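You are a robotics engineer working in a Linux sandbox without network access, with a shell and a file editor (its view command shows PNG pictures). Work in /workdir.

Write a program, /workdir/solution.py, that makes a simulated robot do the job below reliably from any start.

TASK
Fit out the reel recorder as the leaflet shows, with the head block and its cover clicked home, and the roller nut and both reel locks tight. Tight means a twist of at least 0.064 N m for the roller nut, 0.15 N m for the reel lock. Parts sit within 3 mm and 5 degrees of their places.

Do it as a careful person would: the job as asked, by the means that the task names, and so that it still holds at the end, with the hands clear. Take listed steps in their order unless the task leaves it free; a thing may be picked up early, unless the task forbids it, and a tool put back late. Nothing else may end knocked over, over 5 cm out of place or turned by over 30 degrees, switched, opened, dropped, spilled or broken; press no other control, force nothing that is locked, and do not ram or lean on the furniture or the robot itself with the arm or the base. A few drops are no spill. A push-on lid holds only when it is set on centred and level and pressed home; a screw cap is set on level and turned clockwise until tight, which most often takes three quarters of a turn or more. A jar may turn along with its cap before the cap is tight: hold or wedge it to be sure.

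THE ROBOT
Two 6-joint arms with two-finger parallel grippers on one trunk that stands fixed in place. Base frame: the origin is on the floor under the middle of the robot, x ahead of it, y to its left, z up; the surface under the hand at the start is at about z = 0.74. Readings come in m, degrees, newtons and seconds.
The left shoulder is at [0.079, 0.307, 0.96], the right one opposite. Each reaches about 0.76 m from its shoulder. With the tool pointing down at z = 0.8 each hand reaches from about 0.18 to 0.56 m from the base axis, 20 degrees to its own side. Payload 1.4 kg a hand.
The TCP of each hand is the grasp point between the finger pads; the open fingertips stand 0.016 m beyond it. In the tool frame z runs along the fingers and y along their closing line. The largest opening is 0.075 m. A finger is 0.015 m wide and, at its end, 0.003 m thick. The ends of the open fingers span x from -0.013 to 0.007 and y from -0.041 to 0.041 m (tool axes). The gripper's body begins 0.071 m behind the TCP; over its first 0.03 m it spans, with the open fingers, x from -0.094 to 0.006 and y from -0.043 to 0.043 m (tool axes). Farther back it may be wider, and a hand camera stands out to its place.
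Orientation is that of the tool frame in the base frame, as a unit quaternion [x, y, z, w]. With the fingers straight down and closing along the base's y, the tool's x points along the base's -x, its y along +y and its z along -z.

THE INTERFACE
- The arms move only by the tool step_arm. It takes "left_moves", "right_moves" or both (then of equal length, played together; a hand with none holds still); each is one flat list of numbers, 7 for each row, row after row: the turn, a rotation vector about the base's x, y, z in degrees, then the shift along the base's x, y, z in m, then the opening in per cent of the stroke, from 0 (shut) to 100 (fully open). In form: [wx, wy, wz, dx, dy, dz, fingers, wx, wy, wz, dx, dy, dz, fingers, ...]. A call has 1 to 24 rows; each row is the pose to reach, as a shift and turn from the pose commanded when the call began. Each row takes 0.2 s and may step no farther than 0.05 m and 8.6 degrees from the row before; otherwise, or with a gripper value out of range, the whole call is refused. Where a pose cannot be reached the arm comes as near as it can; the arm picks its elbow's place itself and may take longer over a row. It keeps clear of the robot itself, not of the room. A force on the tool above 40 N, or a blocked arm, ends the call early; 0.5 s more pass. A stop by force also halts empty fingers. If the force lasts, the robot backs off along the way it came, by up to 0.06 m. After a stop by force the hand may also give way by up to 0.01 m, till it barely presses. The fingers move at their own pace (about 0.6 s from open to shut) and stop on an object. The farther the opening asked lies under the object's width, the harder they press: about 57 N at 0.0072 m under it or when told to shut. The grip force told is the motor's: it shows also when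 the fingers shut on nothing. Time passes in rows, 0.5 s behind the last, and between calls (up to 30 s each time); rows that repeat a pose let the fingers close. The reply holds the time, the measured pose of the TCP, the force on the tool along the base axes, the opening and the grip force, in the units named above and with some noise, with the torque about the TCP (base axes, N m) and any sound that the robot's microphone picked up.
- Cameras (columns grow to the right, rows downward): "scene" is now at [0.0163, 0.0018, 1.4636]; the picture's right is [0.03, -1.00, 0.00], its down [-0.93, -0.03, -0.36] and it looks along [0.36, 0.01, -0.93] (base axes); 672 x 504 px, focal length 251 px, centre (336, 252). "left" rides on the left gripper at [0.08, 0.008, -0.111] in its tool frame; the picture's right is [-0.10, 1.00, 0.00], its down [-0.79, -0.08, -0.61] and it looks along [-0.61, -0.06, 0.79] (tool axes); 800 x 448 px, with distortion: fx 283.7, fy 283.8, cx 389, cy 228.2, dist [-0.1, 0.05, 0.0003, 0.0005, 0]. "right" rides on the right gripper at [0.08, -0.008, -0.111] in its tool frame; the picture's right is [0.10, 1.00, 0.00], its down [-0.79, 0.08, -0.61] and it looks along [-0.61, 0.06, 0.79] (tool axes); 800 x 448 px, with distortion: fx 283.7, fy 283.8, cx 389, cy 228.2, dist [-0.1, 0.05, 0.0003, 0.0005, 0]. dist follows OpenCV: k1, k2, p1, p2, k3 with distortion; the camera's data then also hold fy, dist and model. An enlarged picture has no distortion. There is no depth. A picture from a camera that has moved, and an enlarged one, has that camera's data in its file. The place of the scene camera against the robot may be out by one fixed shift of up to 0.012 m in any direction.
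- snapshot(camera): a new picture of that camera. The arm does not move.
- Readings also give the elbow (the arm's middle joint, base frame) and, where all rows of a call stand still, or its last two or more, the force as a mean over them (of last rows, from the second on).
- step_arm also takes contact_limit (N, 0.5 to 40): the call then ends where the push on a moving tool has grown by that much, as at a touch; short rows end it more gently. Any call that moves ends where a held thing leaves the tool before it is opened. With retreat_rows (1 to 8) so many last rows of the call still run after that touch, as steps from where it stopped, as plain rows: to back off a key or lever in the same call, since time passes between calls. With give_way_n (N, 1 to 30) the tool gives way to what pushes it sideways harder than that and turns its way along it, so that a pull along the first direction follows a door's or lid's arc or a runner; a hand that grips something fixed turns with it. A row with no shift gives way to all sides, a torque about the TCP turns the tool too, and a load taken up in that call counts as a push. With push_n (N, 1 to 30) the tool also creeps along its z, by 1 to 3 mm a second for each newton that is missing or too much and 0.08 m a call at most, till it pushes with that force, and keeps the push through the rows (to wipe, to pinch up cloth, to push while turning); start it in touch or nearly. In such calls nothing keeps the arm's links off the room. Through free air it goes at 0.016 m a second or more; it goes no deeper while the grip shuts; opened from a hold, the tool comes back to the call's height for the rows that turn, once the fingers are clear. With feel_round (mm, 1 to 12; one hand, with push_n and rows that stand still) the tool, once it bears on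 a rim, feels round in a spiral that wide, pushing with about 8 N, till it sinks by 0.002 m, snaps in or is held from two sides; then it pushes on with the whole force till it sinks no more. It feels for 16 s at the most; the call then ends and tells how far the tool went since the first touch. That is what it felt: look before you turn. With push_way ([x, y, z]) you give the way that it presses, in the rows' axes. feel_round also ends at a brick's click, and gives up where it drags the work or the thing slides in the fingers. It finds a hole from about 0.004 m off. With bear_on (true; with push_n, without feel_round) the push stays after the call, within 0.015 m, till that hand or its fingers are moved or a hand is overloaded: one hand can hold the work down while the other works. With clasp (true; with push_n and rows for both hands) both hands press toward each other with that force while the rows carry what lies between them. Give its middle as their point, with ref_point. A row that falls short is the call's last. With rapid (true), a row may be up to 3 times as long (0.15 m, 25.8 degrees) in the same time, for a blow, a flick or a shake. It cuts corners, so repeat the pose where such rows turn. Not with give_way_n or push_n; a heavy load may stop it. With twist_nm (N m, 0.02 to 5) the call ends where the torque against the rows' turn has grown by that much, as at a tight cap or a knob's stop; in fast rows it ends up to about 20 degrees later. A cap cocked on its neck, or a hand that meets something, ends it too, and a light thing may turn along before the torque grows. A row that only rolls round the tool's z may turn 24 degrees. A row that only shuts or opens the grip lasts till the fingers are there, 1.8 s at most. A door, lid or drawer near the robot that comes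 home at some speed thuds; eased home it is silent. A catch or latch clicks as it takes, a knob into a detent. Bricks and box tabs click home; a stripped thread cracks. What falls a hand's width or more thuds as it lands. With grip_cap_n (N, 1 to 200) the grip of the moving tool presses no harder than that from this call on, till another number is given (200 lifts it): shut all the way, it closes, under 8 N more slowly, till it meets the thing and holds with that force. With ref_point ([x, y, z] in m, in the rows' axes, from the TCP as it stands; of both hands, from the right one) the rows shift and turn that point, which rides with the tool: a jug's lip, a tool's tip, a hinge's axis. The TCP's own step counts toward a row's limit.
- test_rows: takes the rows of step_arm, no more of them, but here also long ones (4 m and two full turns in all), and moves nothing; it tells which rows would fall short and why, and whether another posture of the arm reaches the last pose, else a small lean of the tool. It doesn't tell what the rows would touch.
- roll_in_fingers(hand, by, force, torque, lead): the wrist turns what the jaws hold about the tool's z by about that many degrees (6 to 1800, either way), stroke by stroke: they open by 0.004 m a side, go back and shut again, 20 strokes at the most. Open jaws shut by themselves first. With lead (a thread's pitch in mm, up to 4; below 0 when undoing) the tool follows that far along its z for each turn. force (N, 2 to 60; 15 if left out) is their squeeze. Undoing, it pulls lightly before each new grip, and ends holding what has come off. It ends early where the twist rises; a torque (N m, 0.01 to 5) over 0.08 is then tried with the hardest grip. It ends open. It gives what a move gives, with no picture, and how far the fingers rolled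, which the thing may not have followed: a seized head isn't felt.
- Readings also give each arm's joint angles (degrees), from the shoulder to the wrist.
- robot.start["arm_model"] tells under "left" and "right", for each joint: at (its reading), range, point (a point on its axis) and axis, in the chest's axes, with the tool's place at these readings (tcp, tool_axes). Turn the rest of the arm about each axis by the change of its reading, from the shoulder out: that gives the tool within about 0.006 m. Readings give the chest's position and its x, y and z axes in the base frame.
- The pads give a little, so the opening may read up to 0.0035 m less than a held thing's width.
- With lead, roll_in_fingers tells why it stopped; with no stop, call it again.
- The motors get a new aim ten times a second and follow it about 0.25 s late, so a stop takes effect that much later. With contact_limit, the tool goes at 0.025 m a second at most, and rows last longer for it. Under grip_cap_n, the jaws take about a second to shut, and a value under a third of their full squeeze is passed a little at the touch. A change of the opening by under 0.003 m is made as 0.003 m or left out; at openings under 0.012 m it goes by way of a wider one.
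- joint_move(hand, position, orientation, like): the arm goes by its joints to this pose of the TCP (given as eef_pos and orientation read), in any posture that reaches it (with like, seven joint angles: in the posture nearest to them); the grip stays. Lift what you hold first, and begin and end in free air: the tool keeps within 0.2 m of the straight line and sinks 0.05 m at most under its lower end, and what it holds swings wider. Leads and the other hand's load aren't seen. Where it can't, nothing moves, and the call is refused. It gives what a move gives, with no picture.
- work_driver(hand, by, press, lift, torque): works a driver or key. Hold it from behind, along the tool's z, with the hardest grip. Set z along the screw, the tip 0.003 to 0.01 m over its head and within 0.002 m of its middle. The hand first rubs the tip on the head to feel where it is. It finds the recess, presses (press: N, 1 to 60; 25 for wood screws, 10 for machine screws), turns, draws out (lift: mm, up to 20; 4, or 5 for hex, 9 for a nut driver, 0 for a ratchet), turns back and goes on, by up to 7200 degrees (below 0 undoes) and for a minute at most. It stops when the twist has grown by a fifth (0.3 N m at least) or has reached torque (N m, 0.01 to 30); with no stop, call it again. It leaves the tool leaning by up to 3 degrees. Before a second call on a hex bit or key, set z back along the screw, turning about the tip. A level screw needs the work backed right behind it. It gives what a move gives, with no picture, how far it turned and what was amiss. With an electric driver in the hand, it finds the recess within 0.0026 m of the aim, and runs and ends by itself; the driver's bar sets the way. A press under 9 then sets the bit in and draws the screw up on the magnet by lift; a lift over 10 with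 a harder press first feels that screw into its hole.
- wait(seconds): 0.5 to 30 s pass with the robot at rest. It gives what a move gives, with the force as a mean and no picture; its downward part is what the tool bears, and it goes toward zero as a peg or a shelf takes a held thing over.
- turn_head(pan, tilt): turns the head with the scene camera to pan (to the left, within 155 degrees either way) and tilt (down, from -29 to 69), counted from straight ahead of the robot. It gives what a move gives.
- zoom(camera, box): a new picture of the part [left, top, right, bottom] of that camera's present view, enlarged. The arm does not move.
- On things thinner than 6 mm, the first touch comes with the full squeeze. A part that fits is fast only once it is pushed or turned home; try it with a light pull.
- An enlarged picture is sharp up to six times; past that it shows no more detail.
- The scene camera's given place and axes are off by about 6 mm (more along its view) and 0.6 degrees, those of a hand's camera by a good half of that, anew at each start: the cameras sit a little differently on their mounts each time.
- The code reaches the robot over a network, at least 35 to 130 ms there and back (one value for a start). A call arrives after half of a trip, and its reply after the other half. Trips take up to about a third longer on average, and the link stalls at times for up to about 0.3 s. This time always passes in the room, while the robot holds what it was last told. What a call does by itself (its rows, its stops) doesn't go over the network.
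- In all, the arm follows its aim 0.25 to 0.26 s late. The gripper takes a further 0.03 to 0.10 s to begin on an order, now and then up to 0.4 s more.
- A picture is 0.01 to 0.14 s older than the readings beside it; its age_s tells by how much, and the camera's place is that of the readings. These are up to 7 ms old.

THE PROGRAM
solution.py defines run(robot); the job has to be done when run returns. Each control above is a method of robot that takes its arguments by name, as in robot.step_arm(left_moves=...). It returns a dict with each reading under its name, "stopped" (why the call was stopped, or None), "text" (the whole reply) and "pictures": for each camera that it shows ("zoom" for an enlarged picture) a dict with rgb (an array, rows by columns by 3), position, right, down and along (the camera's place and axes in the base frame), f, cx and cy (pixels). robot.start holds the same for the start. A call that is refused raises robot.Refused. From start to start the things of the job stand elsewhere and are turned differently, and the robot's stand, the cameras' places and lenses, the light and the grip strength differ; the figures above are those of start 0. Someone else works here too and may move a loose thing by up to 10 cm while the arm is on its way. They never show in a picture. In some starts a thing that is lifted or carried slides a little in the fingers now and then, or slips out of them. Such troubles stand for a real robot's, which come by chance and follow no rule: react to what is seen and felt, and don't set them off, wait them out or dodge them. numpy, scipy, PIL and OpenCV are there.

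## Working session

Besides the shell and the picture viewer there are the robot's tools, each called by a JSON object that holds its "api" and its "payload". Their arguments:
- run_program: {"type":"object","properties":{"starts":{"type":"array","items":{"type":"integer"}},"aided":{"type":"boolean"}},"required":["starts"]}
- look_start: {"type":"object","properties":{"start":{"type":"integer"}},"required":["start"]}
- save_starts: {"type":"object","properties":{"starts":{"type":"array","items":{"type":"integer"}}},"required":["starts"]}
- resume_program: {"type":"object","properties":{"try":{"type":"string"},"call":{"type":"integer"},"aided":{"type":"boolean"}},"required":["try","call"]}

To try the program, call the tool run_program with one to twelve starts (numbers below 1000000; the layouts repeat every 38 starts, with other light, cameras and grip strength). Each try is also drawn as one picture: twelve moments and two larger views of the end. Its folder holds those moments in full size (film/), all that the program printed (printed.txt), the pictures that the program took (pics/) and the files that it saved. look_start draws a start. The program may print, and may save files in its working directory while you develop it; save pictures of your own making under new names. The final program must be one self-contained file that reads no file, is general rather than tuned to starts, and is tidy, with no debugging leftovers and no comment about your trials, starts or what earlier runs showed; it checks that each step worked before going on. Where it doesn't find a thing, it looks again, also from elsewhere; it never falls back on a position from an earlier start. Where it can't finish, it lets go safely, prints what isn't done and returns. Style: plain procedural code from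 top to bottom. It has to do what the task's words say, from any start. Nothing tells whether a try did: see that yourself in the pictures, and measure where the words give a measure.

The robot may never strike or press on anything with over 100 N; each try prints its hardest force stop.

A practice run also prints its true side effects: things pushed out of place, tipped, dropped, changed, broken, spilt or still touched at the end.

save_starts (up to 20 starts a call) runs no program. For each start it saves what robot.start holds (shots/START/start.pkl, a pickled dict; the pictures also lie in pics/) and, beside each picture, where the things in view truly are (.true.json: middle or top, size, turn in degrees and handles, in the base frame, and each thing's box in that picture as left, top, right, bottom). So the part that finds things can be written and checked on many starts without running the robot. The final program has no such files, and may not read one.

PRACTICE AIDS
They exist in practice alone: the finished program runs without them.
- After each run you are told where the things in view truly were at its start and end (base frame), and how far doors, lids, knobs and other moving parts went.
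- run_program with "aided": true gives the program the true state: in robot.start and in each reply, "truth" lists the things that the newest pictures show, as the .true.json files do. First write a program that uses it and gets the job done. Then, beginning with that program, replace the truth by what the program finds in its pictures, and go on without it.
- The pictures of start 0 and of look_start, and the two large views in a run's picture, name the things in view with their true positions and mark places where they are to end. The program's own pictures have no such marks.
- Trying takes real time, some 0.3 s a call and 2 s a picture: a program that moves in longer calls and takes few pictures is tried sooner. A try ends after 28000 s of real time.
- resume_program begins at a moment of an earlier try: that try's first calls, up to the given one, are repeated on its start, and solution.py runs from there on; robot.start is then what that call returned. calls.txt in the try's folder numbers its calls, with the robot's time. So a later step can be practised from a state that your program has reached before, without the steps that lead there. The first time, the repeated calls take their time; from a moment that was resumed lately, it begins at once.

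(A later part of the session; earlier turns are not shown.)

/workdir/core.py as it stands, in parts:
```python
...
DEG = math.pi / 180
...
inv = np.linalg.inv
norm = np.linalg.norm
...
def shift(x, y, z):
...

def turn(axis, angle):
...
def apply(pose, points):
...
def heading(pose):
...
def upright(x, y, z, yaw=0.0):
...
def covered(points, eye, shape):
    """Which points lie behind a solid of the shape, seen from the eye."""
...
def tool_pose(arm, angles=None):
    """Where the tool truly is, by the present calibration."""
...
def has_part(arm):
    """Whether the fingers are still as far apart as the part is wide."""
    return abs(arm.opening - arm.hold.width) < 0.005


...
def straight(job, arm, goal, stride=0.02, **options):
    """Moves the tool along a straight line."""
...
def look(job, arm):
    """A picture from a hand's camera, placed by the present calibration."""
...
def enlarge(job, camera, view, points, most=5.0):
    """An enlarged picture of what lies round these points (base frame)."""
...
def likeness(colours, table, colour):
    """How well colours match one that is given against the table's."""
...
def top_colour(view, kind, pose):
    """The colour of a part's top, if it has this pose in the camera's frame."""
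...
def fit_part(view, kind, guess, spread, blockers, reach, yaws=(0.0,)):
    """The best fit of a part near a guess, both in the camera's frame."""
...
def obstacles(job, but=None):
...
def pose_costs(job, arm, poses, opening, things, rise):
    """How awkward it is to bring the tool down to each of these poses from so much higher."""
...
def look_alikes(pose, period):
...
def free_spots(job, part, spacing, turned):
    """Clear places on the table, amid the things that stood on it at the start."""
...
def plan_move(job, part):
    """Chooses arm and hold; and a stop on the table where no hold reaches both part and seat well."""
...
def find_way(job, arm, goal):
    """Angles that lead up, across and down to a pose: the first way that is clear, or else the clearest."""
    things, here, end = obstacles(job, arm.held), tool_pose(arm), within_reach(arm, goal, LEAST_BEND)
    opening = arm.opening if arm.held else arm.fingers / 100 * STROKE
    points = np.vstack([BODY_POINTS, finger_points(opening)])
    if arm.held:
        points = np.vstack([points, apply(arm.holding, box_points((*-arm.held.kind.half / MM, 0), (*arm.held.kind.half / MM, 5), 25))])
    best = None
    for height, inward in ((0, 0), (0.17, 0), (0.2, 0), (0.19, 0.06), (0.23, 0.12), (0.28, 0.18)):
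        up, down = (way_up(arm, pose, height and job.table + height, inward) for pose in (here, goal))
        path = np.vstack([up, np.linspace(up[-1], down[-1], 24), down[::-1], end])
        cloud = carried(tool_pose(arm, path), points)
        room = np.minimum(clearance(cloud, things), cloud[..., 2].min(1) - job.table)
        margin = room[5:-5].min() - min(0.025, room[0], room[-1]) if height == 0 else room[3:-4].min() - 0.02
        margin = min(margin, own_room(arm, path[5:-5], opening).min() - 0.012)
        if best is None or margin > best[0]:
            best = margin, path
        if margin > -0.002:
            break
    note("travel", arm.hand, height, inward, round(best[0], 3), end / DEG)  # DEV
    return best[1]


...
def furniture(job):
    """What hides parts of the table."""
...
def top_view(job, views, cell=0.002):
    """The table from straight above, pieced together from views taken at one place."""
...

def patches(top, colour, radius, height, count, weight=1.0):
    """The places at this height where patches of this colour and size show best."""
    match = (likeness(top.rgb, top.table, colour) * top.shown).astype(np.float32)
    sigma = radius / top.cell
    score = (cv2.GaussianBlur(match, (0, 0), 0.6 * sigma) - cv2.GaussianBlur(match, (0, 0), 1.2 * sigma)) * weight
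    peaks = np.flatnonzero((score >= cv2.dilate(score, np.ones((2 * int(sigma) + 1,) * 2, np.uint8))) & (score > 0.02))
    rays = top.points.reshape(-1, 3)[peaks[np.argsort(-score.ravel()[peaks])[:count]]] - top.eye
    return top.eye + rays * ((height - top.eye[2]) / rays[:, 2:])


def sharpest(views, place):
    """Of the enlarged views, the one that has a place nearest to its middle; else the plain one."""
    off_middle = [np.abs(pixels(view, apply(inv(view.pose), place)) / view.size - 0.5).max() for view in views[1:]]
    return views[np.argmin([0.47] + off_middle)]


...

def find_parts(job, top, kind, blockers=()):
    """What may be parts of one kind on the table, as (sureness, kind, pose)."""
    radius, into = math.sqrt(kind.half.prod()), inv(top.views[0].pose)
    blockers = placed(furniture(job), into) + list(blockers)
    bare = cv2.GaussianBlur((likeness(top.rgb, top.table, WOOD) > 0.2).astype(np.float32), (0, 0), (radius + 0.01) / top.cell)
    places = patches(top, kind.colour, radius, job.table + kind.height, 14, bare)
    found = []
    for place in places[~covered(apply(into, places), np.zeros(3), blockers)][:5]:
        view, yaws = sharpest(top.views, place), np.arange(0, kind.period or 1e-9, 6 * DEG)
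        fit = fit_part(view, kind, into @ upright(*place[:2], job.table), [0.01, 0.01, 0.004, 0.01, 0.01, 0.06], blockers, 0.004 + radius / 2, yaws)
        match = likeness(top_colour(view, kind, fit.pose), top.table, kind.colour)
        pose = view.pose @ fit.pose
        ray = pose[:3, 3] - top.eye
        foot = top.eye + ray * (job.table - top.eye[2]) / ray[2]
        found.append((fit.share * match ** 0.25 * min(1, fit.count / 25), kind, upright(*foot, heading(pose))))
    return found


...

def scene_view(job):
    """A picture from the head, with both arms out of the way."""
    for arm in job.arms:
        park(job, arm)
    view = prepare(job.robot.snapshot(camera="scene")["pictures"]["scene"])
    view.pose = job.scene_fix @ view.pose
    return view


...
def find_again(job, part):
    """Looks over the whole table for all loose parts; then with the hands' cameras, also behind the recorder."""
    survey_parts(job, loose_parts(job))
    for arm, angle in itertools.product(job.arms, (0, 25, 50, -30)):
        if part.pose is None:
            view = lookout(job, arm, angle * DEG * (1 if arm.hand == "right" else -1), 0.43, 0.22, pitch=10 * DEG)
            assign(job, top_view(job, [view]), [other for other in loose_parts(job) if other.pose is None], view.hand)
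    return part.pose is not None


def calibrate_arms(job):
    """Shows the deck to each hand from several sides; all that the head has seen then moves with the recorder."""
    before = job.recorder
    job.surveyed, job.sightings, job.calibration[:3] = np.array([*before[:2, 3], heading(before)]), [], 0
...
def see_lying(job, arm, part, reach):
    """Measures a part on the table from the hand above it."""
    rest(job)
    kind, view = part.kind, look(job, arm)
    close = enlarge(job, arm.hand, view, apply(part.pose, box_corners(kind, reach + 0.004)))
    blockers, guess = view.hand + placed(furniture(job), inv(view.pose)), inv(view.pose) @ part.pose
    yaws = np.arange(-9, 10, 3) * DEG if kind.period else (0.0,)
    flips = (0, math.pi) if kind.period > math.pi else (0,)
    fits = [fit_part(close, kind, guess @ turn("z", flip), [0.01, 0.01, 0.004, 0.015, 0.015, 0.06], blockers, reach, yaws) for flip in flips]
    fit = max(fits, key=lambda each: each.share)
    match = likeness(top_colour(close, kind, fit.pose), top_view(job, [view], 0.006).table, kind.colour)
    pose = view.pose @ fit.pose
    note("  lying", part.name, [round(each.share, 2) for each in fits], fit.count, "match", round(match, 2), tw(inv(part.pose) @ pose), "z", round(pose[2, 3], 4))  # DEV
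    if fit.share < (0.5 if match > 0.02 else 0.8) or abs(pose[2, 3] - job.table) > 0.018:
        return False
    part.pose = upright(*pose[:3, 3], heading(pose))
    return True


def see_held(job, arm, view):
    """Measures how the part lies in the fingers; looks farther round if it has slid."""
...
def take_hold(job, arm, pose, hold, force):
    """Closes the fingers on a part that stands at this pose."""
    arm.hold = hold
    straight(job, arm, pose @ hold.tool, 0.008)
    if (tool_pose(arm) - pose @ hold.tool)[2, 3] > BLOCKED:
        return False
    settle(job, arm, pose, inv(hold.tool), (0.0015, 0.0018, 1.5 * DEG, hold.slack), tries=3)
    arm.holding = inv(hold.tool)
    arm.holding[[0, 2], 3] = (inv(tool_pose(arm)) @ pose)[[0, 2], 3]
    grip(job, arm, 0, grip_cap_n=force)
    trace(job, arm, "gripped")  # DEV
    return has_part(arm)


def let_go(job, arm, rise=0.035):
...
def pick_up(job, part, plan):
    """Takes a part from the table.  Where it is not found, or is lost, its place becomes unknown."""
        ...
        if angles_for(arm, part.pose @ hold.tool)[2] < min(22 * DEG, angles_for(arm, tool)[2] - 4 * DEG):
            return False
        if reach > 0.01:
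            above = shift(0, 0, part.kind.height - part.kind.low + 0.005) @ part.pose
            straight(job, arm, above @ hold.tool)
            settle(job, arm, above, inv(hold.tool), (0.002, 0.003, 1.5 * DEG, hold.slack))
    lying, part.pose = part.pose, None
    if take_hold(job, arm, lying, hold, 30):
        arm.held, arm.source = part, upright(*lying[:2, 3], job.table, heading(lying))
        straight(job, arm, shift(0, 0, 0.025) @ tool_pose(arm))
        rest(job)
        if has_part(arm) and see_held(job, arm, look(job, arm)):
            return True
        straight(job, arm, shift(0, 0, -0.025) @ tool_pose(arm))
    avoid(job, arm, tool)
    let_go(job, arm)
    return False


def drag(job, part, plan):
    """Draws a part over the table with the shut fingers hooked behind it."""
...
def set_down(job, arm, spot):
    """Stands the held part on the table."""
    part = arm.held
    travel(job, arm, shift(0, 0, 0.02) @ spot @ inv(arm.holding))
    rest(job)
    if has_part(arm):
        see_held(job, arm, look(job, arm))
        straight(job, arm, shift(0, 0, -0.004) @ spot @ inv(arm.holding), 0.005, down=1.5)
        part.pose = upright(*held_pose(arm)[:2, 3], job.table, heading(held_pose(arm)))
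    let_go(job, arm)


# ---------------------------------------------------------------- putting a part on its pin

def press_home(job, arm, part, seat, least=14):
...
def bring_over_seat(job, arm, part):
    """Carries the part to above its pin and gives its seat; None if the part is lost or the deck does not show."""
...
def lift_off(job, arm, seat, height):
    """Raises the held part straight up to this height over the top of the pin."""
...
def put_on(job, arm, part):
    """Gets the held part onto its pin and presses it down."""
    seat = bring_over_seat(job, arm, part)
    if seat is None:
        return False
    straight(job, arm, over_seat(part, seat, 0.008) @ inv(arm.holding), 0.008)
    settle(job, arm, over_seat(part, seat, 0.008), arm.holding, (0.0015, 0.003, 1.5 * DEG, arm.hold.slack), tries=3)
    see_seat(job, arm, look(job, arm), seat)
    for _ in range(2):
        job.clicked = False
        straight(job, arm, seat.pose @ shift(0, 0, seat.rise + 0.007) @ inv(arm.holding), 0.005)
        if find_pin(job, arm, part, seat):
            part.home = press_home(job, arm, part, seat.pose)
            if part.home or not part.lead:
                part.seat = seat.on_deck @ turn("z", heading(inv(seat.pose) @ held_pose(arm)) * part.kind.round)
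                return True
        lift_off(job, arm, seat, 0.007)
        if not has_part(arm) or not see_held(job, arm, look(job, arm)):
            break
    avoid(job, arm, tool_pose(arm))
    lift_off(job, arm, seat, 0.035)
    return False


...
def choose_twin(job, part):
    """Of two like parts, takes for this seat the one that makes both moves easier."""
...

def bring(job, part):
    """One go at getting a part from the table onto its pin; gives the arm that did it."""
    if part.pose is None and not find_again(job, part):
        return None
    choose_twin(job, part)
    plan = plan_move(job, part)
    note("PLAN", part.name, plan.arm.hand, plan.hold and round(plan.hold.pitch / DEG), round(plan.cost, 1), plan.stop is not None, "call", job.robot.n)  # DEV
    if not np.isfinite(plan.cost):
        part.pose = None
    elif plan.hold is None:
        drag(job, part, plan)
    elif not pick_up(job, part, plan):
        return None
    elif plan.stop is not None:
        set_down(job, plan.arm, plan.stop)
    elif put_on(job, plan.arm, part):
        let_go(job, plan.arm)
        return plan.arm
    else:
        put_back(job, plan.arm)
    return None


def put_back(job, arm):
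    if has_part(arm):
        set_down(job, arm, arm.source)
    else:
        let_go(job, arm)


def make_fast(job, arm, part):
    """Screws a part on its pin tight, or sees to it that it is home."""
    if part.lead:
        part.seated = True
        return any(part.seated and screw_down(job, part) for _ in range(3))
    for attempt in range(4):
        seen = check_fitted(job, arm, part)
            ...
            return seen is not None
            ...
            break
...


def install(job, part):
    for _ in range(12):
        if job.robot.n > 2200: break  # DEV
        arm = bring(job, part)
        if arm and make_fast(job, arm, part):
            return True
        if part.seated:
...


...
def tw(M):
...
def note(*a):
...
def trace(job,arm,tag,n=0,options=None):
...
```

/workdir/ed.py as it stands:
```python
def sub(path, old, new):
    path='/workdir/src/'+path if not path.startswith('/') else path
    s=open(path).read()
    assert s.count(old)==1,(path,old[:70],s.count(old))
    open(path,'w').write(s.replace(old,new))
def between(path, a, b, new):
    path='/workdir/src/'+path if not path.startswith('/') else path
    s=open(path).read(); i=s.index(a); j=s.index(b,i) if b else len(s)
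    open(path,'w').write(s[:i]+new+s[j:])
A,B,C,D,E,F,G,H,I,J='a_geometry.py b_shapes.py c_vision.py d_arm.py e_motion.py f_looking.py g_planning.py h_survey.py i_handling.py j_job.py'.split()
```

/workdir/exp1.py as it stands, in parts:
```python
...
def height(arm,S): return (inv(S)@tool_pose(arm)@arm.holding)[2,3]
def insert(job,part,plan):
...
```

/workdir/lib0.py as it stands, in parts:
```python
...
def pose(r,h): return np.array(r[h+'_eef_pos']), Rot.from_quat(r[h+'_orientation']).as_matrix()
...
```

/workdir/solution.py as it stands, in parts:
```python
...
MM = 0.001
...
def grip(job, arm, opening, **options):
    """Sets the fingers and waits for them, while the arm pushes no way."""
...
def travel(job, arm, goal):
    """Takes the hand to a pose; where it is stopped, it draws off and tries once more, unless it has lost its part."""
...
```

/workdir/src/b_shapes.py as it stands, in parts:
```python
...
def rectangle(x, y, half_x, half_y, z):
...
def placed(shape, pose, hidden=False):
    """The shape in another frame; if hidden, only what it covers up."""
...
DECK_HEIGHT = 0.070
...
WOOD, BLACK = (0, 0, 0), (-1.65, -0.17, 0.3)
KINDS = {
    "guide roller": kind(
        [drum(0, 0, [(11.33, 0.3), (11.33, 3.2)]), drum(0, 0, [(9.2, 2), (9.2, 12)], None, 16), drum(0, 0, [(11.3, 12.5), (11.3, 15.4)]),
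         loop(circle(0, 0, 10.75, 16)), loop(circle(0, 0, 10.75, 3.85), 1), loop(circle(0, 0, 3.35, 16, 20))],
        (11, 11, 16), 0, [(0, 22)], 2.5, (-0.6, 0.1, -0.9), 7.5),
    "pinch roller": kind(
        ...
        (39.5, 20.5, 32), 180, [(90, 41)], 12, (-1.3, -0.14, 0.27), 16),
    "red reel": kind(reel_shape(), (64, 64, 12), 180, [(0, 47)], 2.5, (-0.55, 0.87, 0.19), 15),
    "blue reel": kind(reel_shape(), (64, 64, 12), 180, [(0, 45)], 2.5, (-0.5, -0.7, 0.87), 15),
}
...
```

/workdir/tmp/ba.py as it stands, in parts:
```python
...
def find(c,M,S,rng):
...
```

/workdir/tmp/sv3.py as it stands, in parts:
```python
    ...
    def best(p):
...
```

```bash
cd /workdir && cp -r src src_026b && cat > tmp/e27.py <<'E'
import sys; sys.path.insert(0,'/workdir')
from ed import *
sub(B,'[(0, 47)]','[(0, 51)]')
sub(B,'[(0, 45)]','[(0, 44)]')
sub(D,'''    """Whether the fingers are still as far apart as the part is wide."""
    return abs(arm.opening - arm.hold.width) < 0.005''','''    """Whether something keeps the shut fingers apart."""
    return arm.fingers == 0 and arm.opening > 0.008''')
sub(I,'''    """Closes the fingers on a part that stands at this pose."""''','''    """Closes the fingers on a part that stands at this pose; tells whether they have it by its whole width."""''')
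sub(I,'''    trace(job, arm, "gripped")  # DEV
    return has_part(arm)''','''    trace(job, arm, "gripped")  # DEV
    return abs(arm.opening - hold.width) < 0.003''')
sub(I,'''        arm.held, arm.source = part, upright(*lying[:2, 3], job.table, heading(lying))
''','''        arm.held, arm.source = part, lying[:2, 3]
''')
sub(I,'''        if has_part(arm) and see_held(job, arm, look(job, arm)):
            return True
        straight(job, arm, shift(0, 0, -0.025) @ tool_pose(arm))
''','''        if has_part(arm):
            if see_held(job, arm, look(job, arm)):
                return True
            straight(job, arm, shift(0, 0, -0.025) @ tool_pose(arm))
''')
sub(I,'''    """Gets the held part onto its pin and presses it down."""
''','''    """Gets the held part onto its pin and presses it down."""
    job.clicked = part.home = False
''')
sub(I,'''# ---------------------------------------------------------------- putting a part on its pin
''','''def put_back(job, arm):
    """Stands the held part near where it came from, at a spot and turn that leave the hand room."""
    spots = np.concatenate([look_alikes(shift(*spot), 30 * DEG) for spot in free_spots(job, arm.held, 0.04, True)])
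    costs = pose_costs(job, arm, spots @ inv(arm.holding), arm.hold.opening, obstacles(job, arm.held), 0.03)
    set_down(job, arm, spots[(np.minimum(costs, 1e4) + 10 * norm(spots[:, :2, 3] - arm.source, axis=1)).argmin()])


# ---------------------------------------------------------------- putting a part on its pin
''')
between(J,'def bring(job, part):','def make_fast(','''def bring(job, part):
    """One go at getting a part onto its pin; gives the arm that has put it there, or lost it on the way."""
    choose_twin(job, part)
    plan = plan_move(job, part)
    note("PLAN", part.name, plan.arm.hand, plan.hold and round(plan.hold.pitch / DEG), round(plan.cost, 1), plan.stop is not None, "call", job.robot.n)  # DEV
    if not np.isfinite(plan.cost):
        part.pose = None
    elif plan.hold is None:
        drag(job, part, plan)
    elif not pick_up(job, part, plan):
        return None
    elif plan.stop is not None:
        set_down(job, plan.arm, plan.stop)
    elif put_on(job, plan.arm, part) or not has_part(plan.arm):
        let_go(job, plan.arm)
        return plan.arm
    else:
        put_back(job, plan.arm)
    return None


''')
sub(J,'''        if job.robot.n > 2200: break  # DEV
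''','''        if job.robot.n > 2200: break  # DEV
        if part.pose is None and not any(find_again(job, part) for _ in range(2)):
            break
''')
sub(J,'''        if arm.held:
            put_back(job, arm)
        elif arm.hold and has_part(arm):
            let_go(job, arm)
''','''        if arm.held and has_part(arm):
            put_back(job, arm)
        elif arm.held or has_part(arm):
            let_go(job, arm)
''')
E
python3 tmp/e27.py && grep -n "has_part\|arm.source\|job.table" src/*.py | cut -c1-190
```

```text
src/d_arm.py:106:def has_part(arm):
src/f_looking.py:76:        job.recorder = upright(x, y, job.table + DECK_HEIGHT, yaw)
src/g_planning.py:34:    found = [obstacle(shift(0.04, 0, job.table), 0.12, 0.44, 0.139),  # the plate that the arms stand on
src/g_planning.py:99:    body_room = np.minimum(clearance(body, things), body[..., 2].min(-1, initial=9) - job.table) - 0.002
src/g_planning.py:159:    spots = np.stack(np.meshgrid(ticks, ticks, [0.0]), -1).reshape(-1, 3) + [*job.recorder[:2, 3], job.table]
src/g_planning.py:299:        up, down = (way_up(arm, pose, height and job.table + height, inward) for pose in (here, goal))
src/g_planning.py:302:        room = np.minimum(clearance(cloud, things), cloud[..., 2].min(1) - job.table)
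src/g_planning.py:319:            if arm.held and not has_part(arm):
src/g_planning.py:330:    goal = shift(*arm.base[:2], job.table + 0.25) @ turn("z", side * 75 * DEG) @ shift(0.22, 0, 0) @ turn("y", math.pi)
src/h_survey.py:19:    points = np.stack([*ticks, np.full(ticks[0].shape, job.table + 0.016)], -1)
src/h_survey.py:60:        discs = patches(top_view(job, [view]), BLACK, 0.028, job.table + DECK_HEIGHT + 0.006, 14)[:, :2]
src/h_survey.py:61:        best = best_of(into @ upright(*(one + two) / 2, job.table + DECK_HEIGHT, math.atan2(*(two - one)[::-1])) @ shift(0, -0.043, 0)
src/h_survey.py:69:    guess = into @ upright(job.recorder[0, 3] + 0.24, job.recorder[1, 3], job.table, -90 * DEG)
src/h_survey.py:75:    return upright(*pose[:2, 3], job.table, heading(pose)) if best.share > 0.45 else None
src/h_survey.py:83:    places = patches(top, kind.colour, radius, job.table + kind.height, 14, bare)
src/h_survey.py:87:        fit = fit_part(view, kind, into @ upright(*place[:2], job.table), [0.01, 0.01, 0.004, 0.01, 0.01, 0.06], blockers, 0.004 + radius / 2, yaws)
src/h_survey.py:91:        foot = top.eye + ray * (job.table - top.eye[2]) / ray[2]
src/h_survey.py:130:            job.recorder = upright(*seen[:2, 3], job.table + DECK_HEIGHT, heading(seen))
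src/h_survey.py:141:    tiles = [enlarge(job, "scene", view, rectangle(x, y, 0.125, 0.19, job.table)) for x in (0.26, 0.48, 0.7) for y in (-0.44, -0.1, 0.24, 0.58)]
src/h_survey.py:152:    travel(job, arm, upright(*arm.base[:2], job.table + height, bearing_angle) @ shift(distance, 0, 0) @ turn("z", roll) @ turn("y", math.pi - pitch))
src/h_survey.py:192:        job.recorder = upright(*seen[:2, 3], job.table + DECK_HEIGHT, heading(seen))
src/i_handling.py:22:    if fit.share < (0.5 if match > 0.02 else 0.8) or abs(pose[2, 3] - job.table) > 0.018:
src/i_handling.py:95:        arm.held, arm.source = part, lying[:2, 3]
src/i_handling.py:98:        if has_part(arm):
src/i_handling.py:143:    if has_part(arm):
src/i_handling.py:146:        part.pose = upright(*held_pose(arm)[:2, 3], job.table, heading(held_pose(arm)))
src/i_handling.py:154:    set_down(job, arm, spots[(np.minimum(costs, 1e4) + 10 * norm(spots[:, :2, 3] - arm.source, axis=1)).argmin()])
src/i_handling.py:216:        if not has_part(arm) or not see_held(job, arm, view):
src/i_handling.py:246:    if not has_part(arm) or norm(np.cross(old, new)) / norm(old) > 0.0007:
src/i_handling.py:319:        if not has_part(arm) or not see_held(job, arm, look(job, arm)):
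src/j_job.py:39:    elif put_on(job, plan.arm, part) or not has_part(plan.arm):
src/j_job.py:99:        if arm.held and has_part(arm):
src/j_job.py:101:        elif arm.held or has_part(arm):
```

```bash
cd /workdir && cat > tmp/e27b.py <<'E'
import sys; sys.path.insert(0,'/workdir')
from ed import *
between(I,'def put_back(job, arm):','# ---------------------------------------------------------------- putting a part on its pin','''def put_back(job, arm):
    """Stands the held part near where it came from, at a spot and turn that leave the hand room."""
    if not has_part(arm):
        let_go(job, arm)
        return
    spots = np.concatenate([look_alikes(shift(*spot), 30 * DEG) for spot in free_spots(job, arm.held, 0.04, True)])
    costs = pose_costs(job, arm, spots @ inv(arm.holding), arm.hold.opening, obstacles(job, arm.held), 0.03)
    set_down(job, arm, spots[(np.minimum(costs, 1e4) + 10 * norm(spots[:, :2, 3] - arm.source, axis=1)).argmin()])


''')
sub(J,'''gives the arm that has put it there, or lost it on the way."""''','''gives the arm that did it."""''')
sub(J,"    elif put_on(job, plan.arm, part) or not has_part(plan.arm):\n","    elif put_on(job, plan.arm, part):\n")
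sub(J,'''        if arm.held and has_part(arm):
            put_back(job, arm)
        elif arm.held or has_part(arm):
''','''        if arm.held:
            put_back(job, arm)
        elif has_part(arm):
''')
sub(I,'''    """Gets the held part onto its pin and presses it down."""
    job.clicked = part.home = False
    seat = bring_over_seat(job, arm, part)
    if seat is None:
        return False
''','''    """Gets the held part onto its pin and presses it down; one that leaves the fingers there may be on it too."""
    seat = bring_over_seat(job, arm, part)
    if seat is None:
        return False
    part.seat, part.home = seat.on_deck, False
''')
sub(I,"part.seat = seat.on_deck @ turn(","part.seat = part.seat @ turn(")
sub(I,'''    lift_off(job, arm, seat, 0.035)
    return False
''','''    lift_off(job, arm, seat, 0.035)
    return not has_part(arm)
''')
sub(I,"abs(pose[2, 3] - job.table) > 0.018:","min(abs(pose[2, 3] - job.table), abs(pose[2, 3] - job.recorder[2, 3])) > 0.018:")
sub(I,'"""Measures a part on the table from the hand above it."""','"""Measures a loose part from the hand above it."""')
between(H,'def patches(','def sharpest(','''def at_height(top, points, height):
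    """Where the rays from the eye through these points reach a height."""
    rays = points - top.eye
    return top.eye + rays * ((height - top.eye[2]) / rays[..., 2:])


def patches(top, colour, radius, height, count, weight=1.0):
    """The places at this height where patches of this colour and size show best."""
    match = (likeness(top.rgb, top.table, colour) * top.shown).astype(np.float32)
    sigma = radius / top.cell
    score = (cv2.GaussianBlur(match, (0, 0), 0.6 * sigma) - cv2.GaussianBlur(match, (0, 0), 1.2 * sigma)) * weight
    peaks = np.flatnonzero((score >= cv2.dilate(score, np.ones((2 * int(sigma) + 1,) * 2, np.uint8))) & (score > 0.02))
    return at_height(top, top.points.reshape(-1, 3)[peaks[np.argsort(-score.ravel()[peaks])[:count]]], height)


''')
between(H,'def find_parts(','def scene_view(','''def find_parts(job, top, kind, blockers, on_deck):
    """What may be parts of one kind on the table or on the deck, as (sureness, kind, pose)."""
    radius, into, level = math.sqrt(kind.half.prod()), inv(top.views[0].pose), job.table + DECK_HEIGHT * on_deck
    blockers = placed(furniture(job), into) + list(blockers)
    if on_deck:
        ground = (np.abs(apply(inv(job.recorder), at_height(top, top.points, level + kind.height))[..., :2]) < (0.153, 0.111)).all(-1)
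    else:
        ground = cv2.GaussianBlur((likeness(top.rgb, top.table, WOOD) > 0.2).astype(np.float32), (0, 0), (radius + 0.01) / top.cell)
    places = patches(top, kind.colour, radius, level + kind.height, 14, ground)
    found = []
    for place in places[~covered(apply(into, places), np.zeros(3), blockers)][:5]:
        view, yaws = sharpest(top.views, place), np.arange(0, kind.period or 1e-9, 6 * DEG)
        fit = fit_part(view, kind, into @ upright(*place[:2], level), [0.01, 0.01, 0.004, 0.01, 0.01, 0.06], blockers, 0.004 + radius / 2, yaws)
        match = likeness(top_colour(view, kind, fit.pose), top.table, kind.colour)
        pose = view.pose @ fit.pose
        found.append((fit.share * match ** 0.25 * min(1, fit.count / 25), kind, upright(*at_height(top, pose[:3, 3], level), heading(pose))))
    return found


def assign(job, top, parts, blockers=(), on_deck=False):
    """Gives each of these parts the surest find of its kind that lies on no other part."""
    finds = [find for name in {part.name for part in parts} for find in find_parts(job, top, KINDS[name], blockers, on_deck)]
    for part in parts:
        part.pose = None
    for sureness, kind, pose in sorted(finds, key=lambda find: -find[0]):
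        taken = any(norm((other.pose - pose)[:2, 3]) < 0.8 * (other.kind.half.min() + kind.half.min())
                    for other in job.parts if other.pose is not None and not other.seated)
        part = next((part for part in parts if part.kind is kind and part.pose is None), None)
        if part and sureness > 0.5 and not taken:
            part.pose = pose
            note("found", part.name, round(sureness, 2), tw(pose)[[0, 1, 2, 5]])  # DEV


''')
sub(H,'''then with the hands' cameras, also behind the recorder."""''','''then with the hands' cameras, also behind the recorder; then on the deck."""''')
sub(H,'''view.hand)
    return part.pose is not None
''','''view.hand)
    if part.pose is None:
        view = scene_view(job)
        deck = enlarge(job, "scene", view, apply(job.recorder, rectangle(0, 0, 0.153, 0.111, 0)))
        assign(job, top_view(job, [view, deck]), [part], on_deck=True)
    return part.pose is not None
''')
E
python3 tmp/e27b.py && python3 build.py dev && python3 -c "import solution" && cat build.py && grep -n "find_parts\|assign(" tmp/*.py | head
```

```text
import glob,sys,re
src=''.join(open(f).read() for f in sorted(glob.glob('/workdir/src/*.py')))
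dev=src+open('/workdir/devlib.txt').read()
open('/workdir/core.py','w').write(dev)
mode=sys.argv[1] if len(sys.argv)>1 else ''
if mode=='dev': open('/workdir/solution.py','w').write(dev)
if mode=='final': open('/workdir/solution.py','w').write(''.join(l for l in src.splitlines(True) if not l.rstrip().endswith('# DEV')))
tmp/e27b.py:58:between(H,'def find_parts(','def scene_view(','''def find_parts(job, top, kind, blockers, on_deck):
tmp/e27b.py:77:def assign(job, top, parts, blockers=(), on_deck=False):
tmp/e27b.py:79:    finds = [find for name in {part.name for part in parts} for find in find_parts(job, top, KINDS[name], blockers, on_deck)]
tmp/e27b.py:99:        assign(job, top_view(job, [view, deck]), [part], on_deck=True)
tmp/sv.py:18:        F=sorted(find_parts(j,top,k),key=lambda f:-f[0])
tmp/sv4.py:12:        F=sorted([(a,c) for a,b,c in find_parts(job,top,KINDS[n])],key=lambda x:-x[0]); txt=n[-6:]
```

```bash
cd /workdir && cat > tmp/drops.txt <<'E'

_put_on, _find_pin, _seen = put_on, find_pin, {}
def _index(job, part): return [i for i, p in enumerate(job.parts) if p is part][0]
def put_on(job, arm, part):
    i = _index(job, part)
    if i in (0, 2, 4, 5, 8) and i not in _seen:
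        _seen[i] = 1
        x, y = {0: (10, 10), 2: (0, -5), 4: (95, -15), 5: (-60, -15), 8: (15, -22)}[i]
        spots = look_alikes(job.recorder @ shift(x * MM, y * MM, 0), 0)
        costs = pose_costs(job, arm, spots @ inv(arm.holding), arm.hold.opening, obstacles(job, part), 0.03)
        travel(job, arm, shift(0, 0, 0.04) @ spots[costs.argmin()] @ inv(arm.holding))
        grip(job, arm, arm.hold.opening)
        note('TESTDROP', part.name)
        return False
    return _put_on(job, arm, part)
def find_pin(job, arm, part, seat):
    i = _index(job, part)
    if i == 3 and _seen.get(i, 0) < 2:
        _seen[i] = _seen.get(i, 0) + 1
        return False
    ok = _find_pin(job, arm, part, seat)
    if ok and i in (1, 6, 9) and i not in _seen:
        _seen[i] = 1
        grip(job, arm, arm.hold.opening)
        straight(job, arm, shift(0, 0, 0.025) @ tool_pose(arm))
        grip(job, arm, 0)
        note('TESTPIN', part.name)
        return False
    return ok
E
python3 build.py dev && cat tmp/drops.txt >> solution.py && python3 -c "import solution"
```

```text
(no output)
```

{"api": "run_program", "payload": {"starts": [88,90,91,93]}}

```text
start 88: the program ran to its end; ended at 1224 s after 848 calls; force stops 0; side effects: none; picture: runs/027_start88/film.png
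truly, at the start (base frame, m): reel recorder middle [0.393, 0.034, 0.79], turned -97.0 degrees; guide roller middle [0.449, 0.588, 0.748], turned -129.0 degrees; guide roller middle [0.604, -0.119, 0.748], turned -167.0 degrees; rubber pinch roller middle [0.455, 0.497, 0.746], turned -64.0 degrees; red tape reel middle [0.526, -0.262, 0.746], turned 166.0 degrees; empty blue reel middle [0.414, 0.31, 0.746], turned -72.0 degrees; head block middle [0.297, 0.33, 0.749], turned -85.0 degrees; head cover middle [0.394, -0.484, 0.756], turned 48.0 degrees; roller nut middle [0.57, 0.029, 0.747], turned -116.0 degrees; reel lock middle [0.568, 0.524, 0.749], turned 159.0 degrees; reel lock middle [0.268, -0.219, 0.749], turned -95.0 degrees
truly, at the end (base frame, m): reel recorder middle [0.393, 0.034, 0.79], turned -97.0 degrees; guide roller middle [0.317, -0.073, 0.822], turned -36.0 degrees; guide roller middle [0.347, 0.157, 0.822], turned -144.0 degrees; rubber pinch roller middle [0.312, -0.017, 0.82], turned 71.0 degrees; red tape reel middle [0.526, -0.262, 0.746], turned 166.0 degrees; empty blue reel middle [0.414, 0.31, 0.746], turned -72.0 degrees; head cover middle [0.332, 0.07, 0.826], turned 83.0 degrees; roller nut middle [0.388, 0.097, 0.817], turned 180.0 degrees; reel lock middle [0.568, 0.524, 0.749], turned 159.0 degrees; reel lock middle [0.268, -0.219, 0.749], turned -95.0 degrees
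Not done: roller nut, red reel, blue reel, reel lock, reel lock

start 90: the program ran to its end; ended at 1245 s after 911 calls; force stops 0; side effects: none; picture: runs/027_start90/film.png
truly, at the start (base frame, m): reel recorder middle [0.411, 0.011, 0.79], turned -85.0 degrees; guide roller middle [0.482, 0.22, 0.748], turned 46.0 degrees; guide roller middle [0.25, -0.217, 0.748], turned -70.0 degrees; rubber pinch roller middle [0.344, 0.215, 0.746], turned -64.0 degrees; red tape reel middle [0.456, -0.256, 0.746], turned -84.0 degrees; empty blue reel middle [0.492, 0.41, 0.746], turned 50.0 degrees; head block middle [0.291, 0.4, 0.749], turned -78.0 degrees; head cover middle [0.388, -0.385, 0.756], turned 129.0 degrees; roller nut middle [0.659, -0.333, 0.747], turned -69.0 degrees; reel lock middle [0.296, 0.498, 0.749], turned -117.0 degrees; reel lock middle [0.473, -0.419, 0.749], turned 40.0 degrees
truly, at the end (base frame, m): reel recorder middle [0.411, 0.011, 0.79], turned -85.0 degrees; guide roller middle [0.358, -0.109, 0.822], turned 14.0 degrees; guide roller middle [0.34, 0.122, 0.822], turned -48.0 degrees; rubber pinch roller middle [0.342, -0.055, 0.82], turned -129.0 degrees; red tape reel middle [0.456, -0.256, 0.746], turned -84.0 degrees; empty blue reel middle [0.492, 0.41, 0.746], turned 50.0 degrees; head cover middle [0.343, 0.034, 0.826], turned -85.0 degrees; roller nut middle [0.388, 0.072, 0.817], turned -52.0 degrees; reel lock middle [0.296, 0.498, 0.749], turned -117.0 degrees; reel lock middle [0.473, -0.419, 0.749], turned 40.0 degrees
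Not done: roller nut, red reel, blue reel, reel lock, reel lock

start 91: the program ran to its end; ended at 1510 s after 1023 calls; force stops 0; side effects: none; picture: runs/027_start91/film.png
truly, at the start (base frame, m): reel recorder middle [0.391, 0.116, 0.79], turned 16.0 degrees; guide roller middle [0.531, 0.528, 0.748], turned -98.0 degrees; guide roller middle [0.32, -0.222, 0.748], turned 56.0 degrees; rubber pinch roller middle [0.424, 0.322, 0.746], turned -10.0 degrees; red tape reel middle [0.503, -0.217, 0.746], turned 101.0 degrees; empty blue reel middle [0.558, 0.388, 0.746], turned 103.0 degrees; head block middle [0.534, 0.587, 0.749], turned -177.0 degrees; head cover middle [0.669, -0.338, 0.756], turned -148.0 degrees; roller nut middle [0.533, -0.32, 0.747], turned 100.0 degrees; reel lock middle [0.272, 0.407, 0.749], turned 69.0 degrees; reel lock middle [0.288, -0.121, 0.749], turned 147.0 degrees
truly, at the end (base frame, m): reel recorder middle [0.391, 0.116, 0.79], turned 16.0 degrees; guide roller middle [0.297, 0.024, 0.822], turned -3.0 degrees; guide roller middle [0.52, 0.088, 0.822], turned -111.0 degrees; rubber pinch roller middle [0.469, 0.061, 0.82], turned -108.0 degrees; red tape reel middle [0.503, -0.217, 0.746], turned 101.0 degrees; empty blue reel middle [0.558, 0.388, 0.746], turned 103.0 degrees; head cover middle [0.382, 0.044, 0.826], turned -164.0 degrees; roller nut middle [0.339, 0.085, 0.817], turned -166.0 degrees; reel lock middle [0.272, 0.407, 0.749], turned 69.0 degrees; reel lock middle [0.288, -0.121, 0.749], turned 147.0 degrees
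Not done: roller nut, red reel, blue reel, reel lock, reel lock

start 93: the program ran to its end; ended at 440 s after 295 calls; force stops 0; side effects: none; picture: runs/027_start93/film.png
truly, at the start (base frame, m): reel recorder middle [0.417, 0.192, 0.79], turned -3.0 degrees; guide roller middle [0.35, 0.347, 0.748], turned -98.0 degrees; guide roller middle [0.535, -0.182, 0.748], turned 29.0 degrees; rubber pinch roller middle [0.491, 0.503, 0.746], turned 97.0 degrees; red tape reel middle [0.3, -0.057, 0.746], turned 175.0 degrees; empty blue reel middle [0.447, 0.405, 0.746], turned -88.0 degrees; head block middle [0.306, 0.589, 0.749], turned -7.0 degrees; head cover middle [0.662, -0.226, 0.756], turned 115.0 degrees; roller nut middle [0.497, -0.301, 0.747], turned -178.0 degrees; reel lock middle [0.678, 0.479, 0.749], turned 149.0 degrees; reel lock middle [0.508, -0.12, 0.749], turned -128.0 degrees
truly, at the end (base frame, m): reel recorder middle [0.417, 0.192, 0.79], turned -3.0 degrees; guide roller middle [0.373, 0.359, 0.751], turned -86.0 degrees; guide roller middle [0.359, 0.149, 0.823], turned 7.0 degrees; rubber pinch roller middle [0.491, 0.503, 0.746], turned 97.0 degrees; red tape reel middle [0.3, -0.057, 0.746], turned 175.0 degrees; empty blue reel middle [0.447, 0.405, 0.746], turned -88.0 degrees; head block middle [0.306, 0.589, 0.749], turned -7.0 degrees; head cover middle [0.662, -0.226, 0.756], turned 115.0 degrees; roller nut middle [0.497, -0.301, 0.747], turned -178.0 degrees; reel lock middle [0.678, 0.479, 0.749], turned 149.0 degrees; reel lock middle [0.508, -0.12, 0.749], turned -128.0 degrees
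Not done: guide roller, guide roller, head block, head cover, pinch roller, roller nut, red reel, blue reel, reel lock, reel lock
```

```bash
cd /workdir && python3 st.py 27; grep -v "settle\|^  pic\|send\|travel\|  deck" runs/027_start93/log.txt | cut -c1-200 | tail -70
```

```text
88 gui:142 P2 c2|gui:109 c2 F3|blo:131 P2 c2|cov:103 P2 c2|pin:116 P2 c2|nut!!:245 P12 c0
90 gui:135 P2 c2|gui:135 c2 F3|blo:120 P2 c2|cov:98 P2 c2|pin:115 P2 c2|nut!!:308 P5 c0
91 gui:138 P2 c2|gui:134 c3 F3|blo:115 P2 c2|cov:124 P3 c2|pin:123 P2 c2|nut!!:389 P9 c0
93 gui!!:294 P12 c0 [left the tool x2]
found guide roller 0.74 [381.02 347.95 740.    -0.  ]
PLAN guide roller left -12 7.0 False call 180
  lying guide roller [np.float64(0.39)] 245 match 0.88 [-1.1  -3.61  0.87 -0.05 -0.21 -0.  ] z 0.7409
found head cover 1.0 [ 651.52 -249.42  740.    113.26]
found pinch roller 1.0 [509.04 490.37 740.    -0.  ]
found reel lock 0.99 [ 502.26 -138.15  740.      0.  ]
found reel lock 0.99 [694.86 457.66 740.    -0.  ]
found head block 0.98 [326.47 585.36 740.    -9.42]
found blue reel 0.97 [460.8  393.   740.    92.82]
found roller nut 0.95 [ 484.81 -319.22  740.      0.  ]
found red reel 0.92 [296.26 -67.45 740.   169.83]
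found guide roller 0.71 [382.03 349.87 740.    -0.  ]
PLAN guide roller left 12 9.1 False call 198
  lying guide roller [np.float64(0.39)] 221 match 0.75 [-1.8  -2.57 -2.53 -0.12  0.3   0.  ] z 0.7375
found pinch roller 1.0 [509.04 490.36 740.    -0.  ]
found head cover 1.0 [ 651.51 -249.4   740.    113.26]
found reel lock 0.99 [ 502.27 -138.14  740.      0.  ]
found reel lock 0.99 [694.86 457.67 740.    -0.  ]
found roller nut 0.98 [ 484.77 -319.24  740.      0.  ]
found head block 0.98 [326.47 585.36 740.    -9.43]
found blue reel 0.97 [460.81 393.   740.    92.86]
found red reel 0.93 [296.25 -67.46 740.   169.82]
found guide roller 0.79 [381.03 348.08 740.    -0.  ]
PLAN guide roller left 6 8.6 False call 216
  lying guide roller [np.float64(0.39)] 226 match 0.6 [ 2.39 -5.97 -0.27  0.04  0.03  0.  ] z 0.7397
found head cover 1.0 [ 651.51 -249.4   740.    113.27]
found pinch roller 1.0 [509.05 490.36 740.    -0.  ]
found reel lock 0.99 [ 502.26 -138.14  740.      0.  ]
found reel lock 0.99 [694.85 457.66 740.    -0.  ]
found head block 0.98 [326.4  585.35 740.    -9.11]
found blue reel 0.97 [460.8  393.   740.    92.85]
found red reel 0.93 [296.25 -67.45 740.   169.84]
found roller nut 0.93 [ 484.78 -319.22  740.      0.  ]
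found guide roller 0.77 [381.03 348.07 740.    -0.  ]
PLAN guide roller left 6 9.2 False call 234
  lying guide roller [np.float64(0.36)] 227 match 0.25 [ 1.4   1.7  -0.73  0.02  0.18 -0.  ] z 0.7393
found head cover 1.0 [ 651.51 -249.4   740.    113.26]
found pinch roller 1.0 [509.05 490.37 740.    -0.  ]
found reel lock 0.99 [ 502.26 -138.13  740.      0.  ]
found reel lock 0.99 [694.85 457.66 740.    -0.  ]
found head block 0.98 [326.47 585.36 740.    -9.44]
found blue reel 0.97 [460.8  393.01 740.    92.85]
found roller nut 0.97 [ 484.76 -319.24  740.      0.  ]
found red reel 0.93 [296.25 -67.46 740.   169.83]
found guide roller 0.76 [380.99 348.   740.    -0.  ]
PLAN guide roller left 6 9.3 False call 254
  lying guide roller [np.float64(0.47)] 220 match 0.39 [-6.91 -0.72 -5.51  0.21 -0.28 -0.  ] z 0.7345
found pinch roller 1.0 [509.04 490.36 740.    -0.  ]
found head cover 1.0 [ 651.51 -249.41  740.    113.26]
found reel lock 0.99 [ 502.27 -138.14  740.      0.  ]
found reel lock 0.99 [694.85 457.66 740.    -0.  ]
found head block 0.98 [326.47 585.36 740.    -9.43]
found blue reel 0.96 [460.8  393.   740.    92.84]
found roller nut 0.93 [ 484.78 -319.23  740.      0.  ]
found red reel 0.93 [296.26 -67.46 740.   169.82]
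found guide roller 0.77 [381.   347.98 740.    -0.  ]
PLAN guide roller left 24 10.9 False call 272
  lying guide roller [np.float64(0.35)] 217 match 0.67 [-0.09 -5.62 -0.34 -0.07  0.31  0.  ] z 0.7397
found pinch roller 1.0 [509.05 490.36 740.    -0.  ]
found head cover 1.0 [ 651.51 -249.4   740.    113.26]
found reel lock 0.99 [ 502.27 -138.14  740.      0.  ]
found reel lock 0.99 [694.86 457.66 740.    -0.  ]
found head block 0.98 [326.4  585.35 740.    -9.1 ]
found blue reel 0.97 [460.8  393.   740.    92.82]
found roller nut 0.93 [ 484.78 -319.23  740.      0.  ]
found red reel 0.92 [296.25 -67.45 740.   169.83]
found guide roller 0.73 [381.04 347.91 740.    -0.  ]
PLAN guide roller left 6 11.4 False call 290
  lying guide roller [np.float64(0.4)] 224 match 0.6 [ 4.08 -4.66 -4.65  0.23 -0.09 -0.  ] z 0.7353
STEP guide roller False call 294 t 433.9 cpu 183
```

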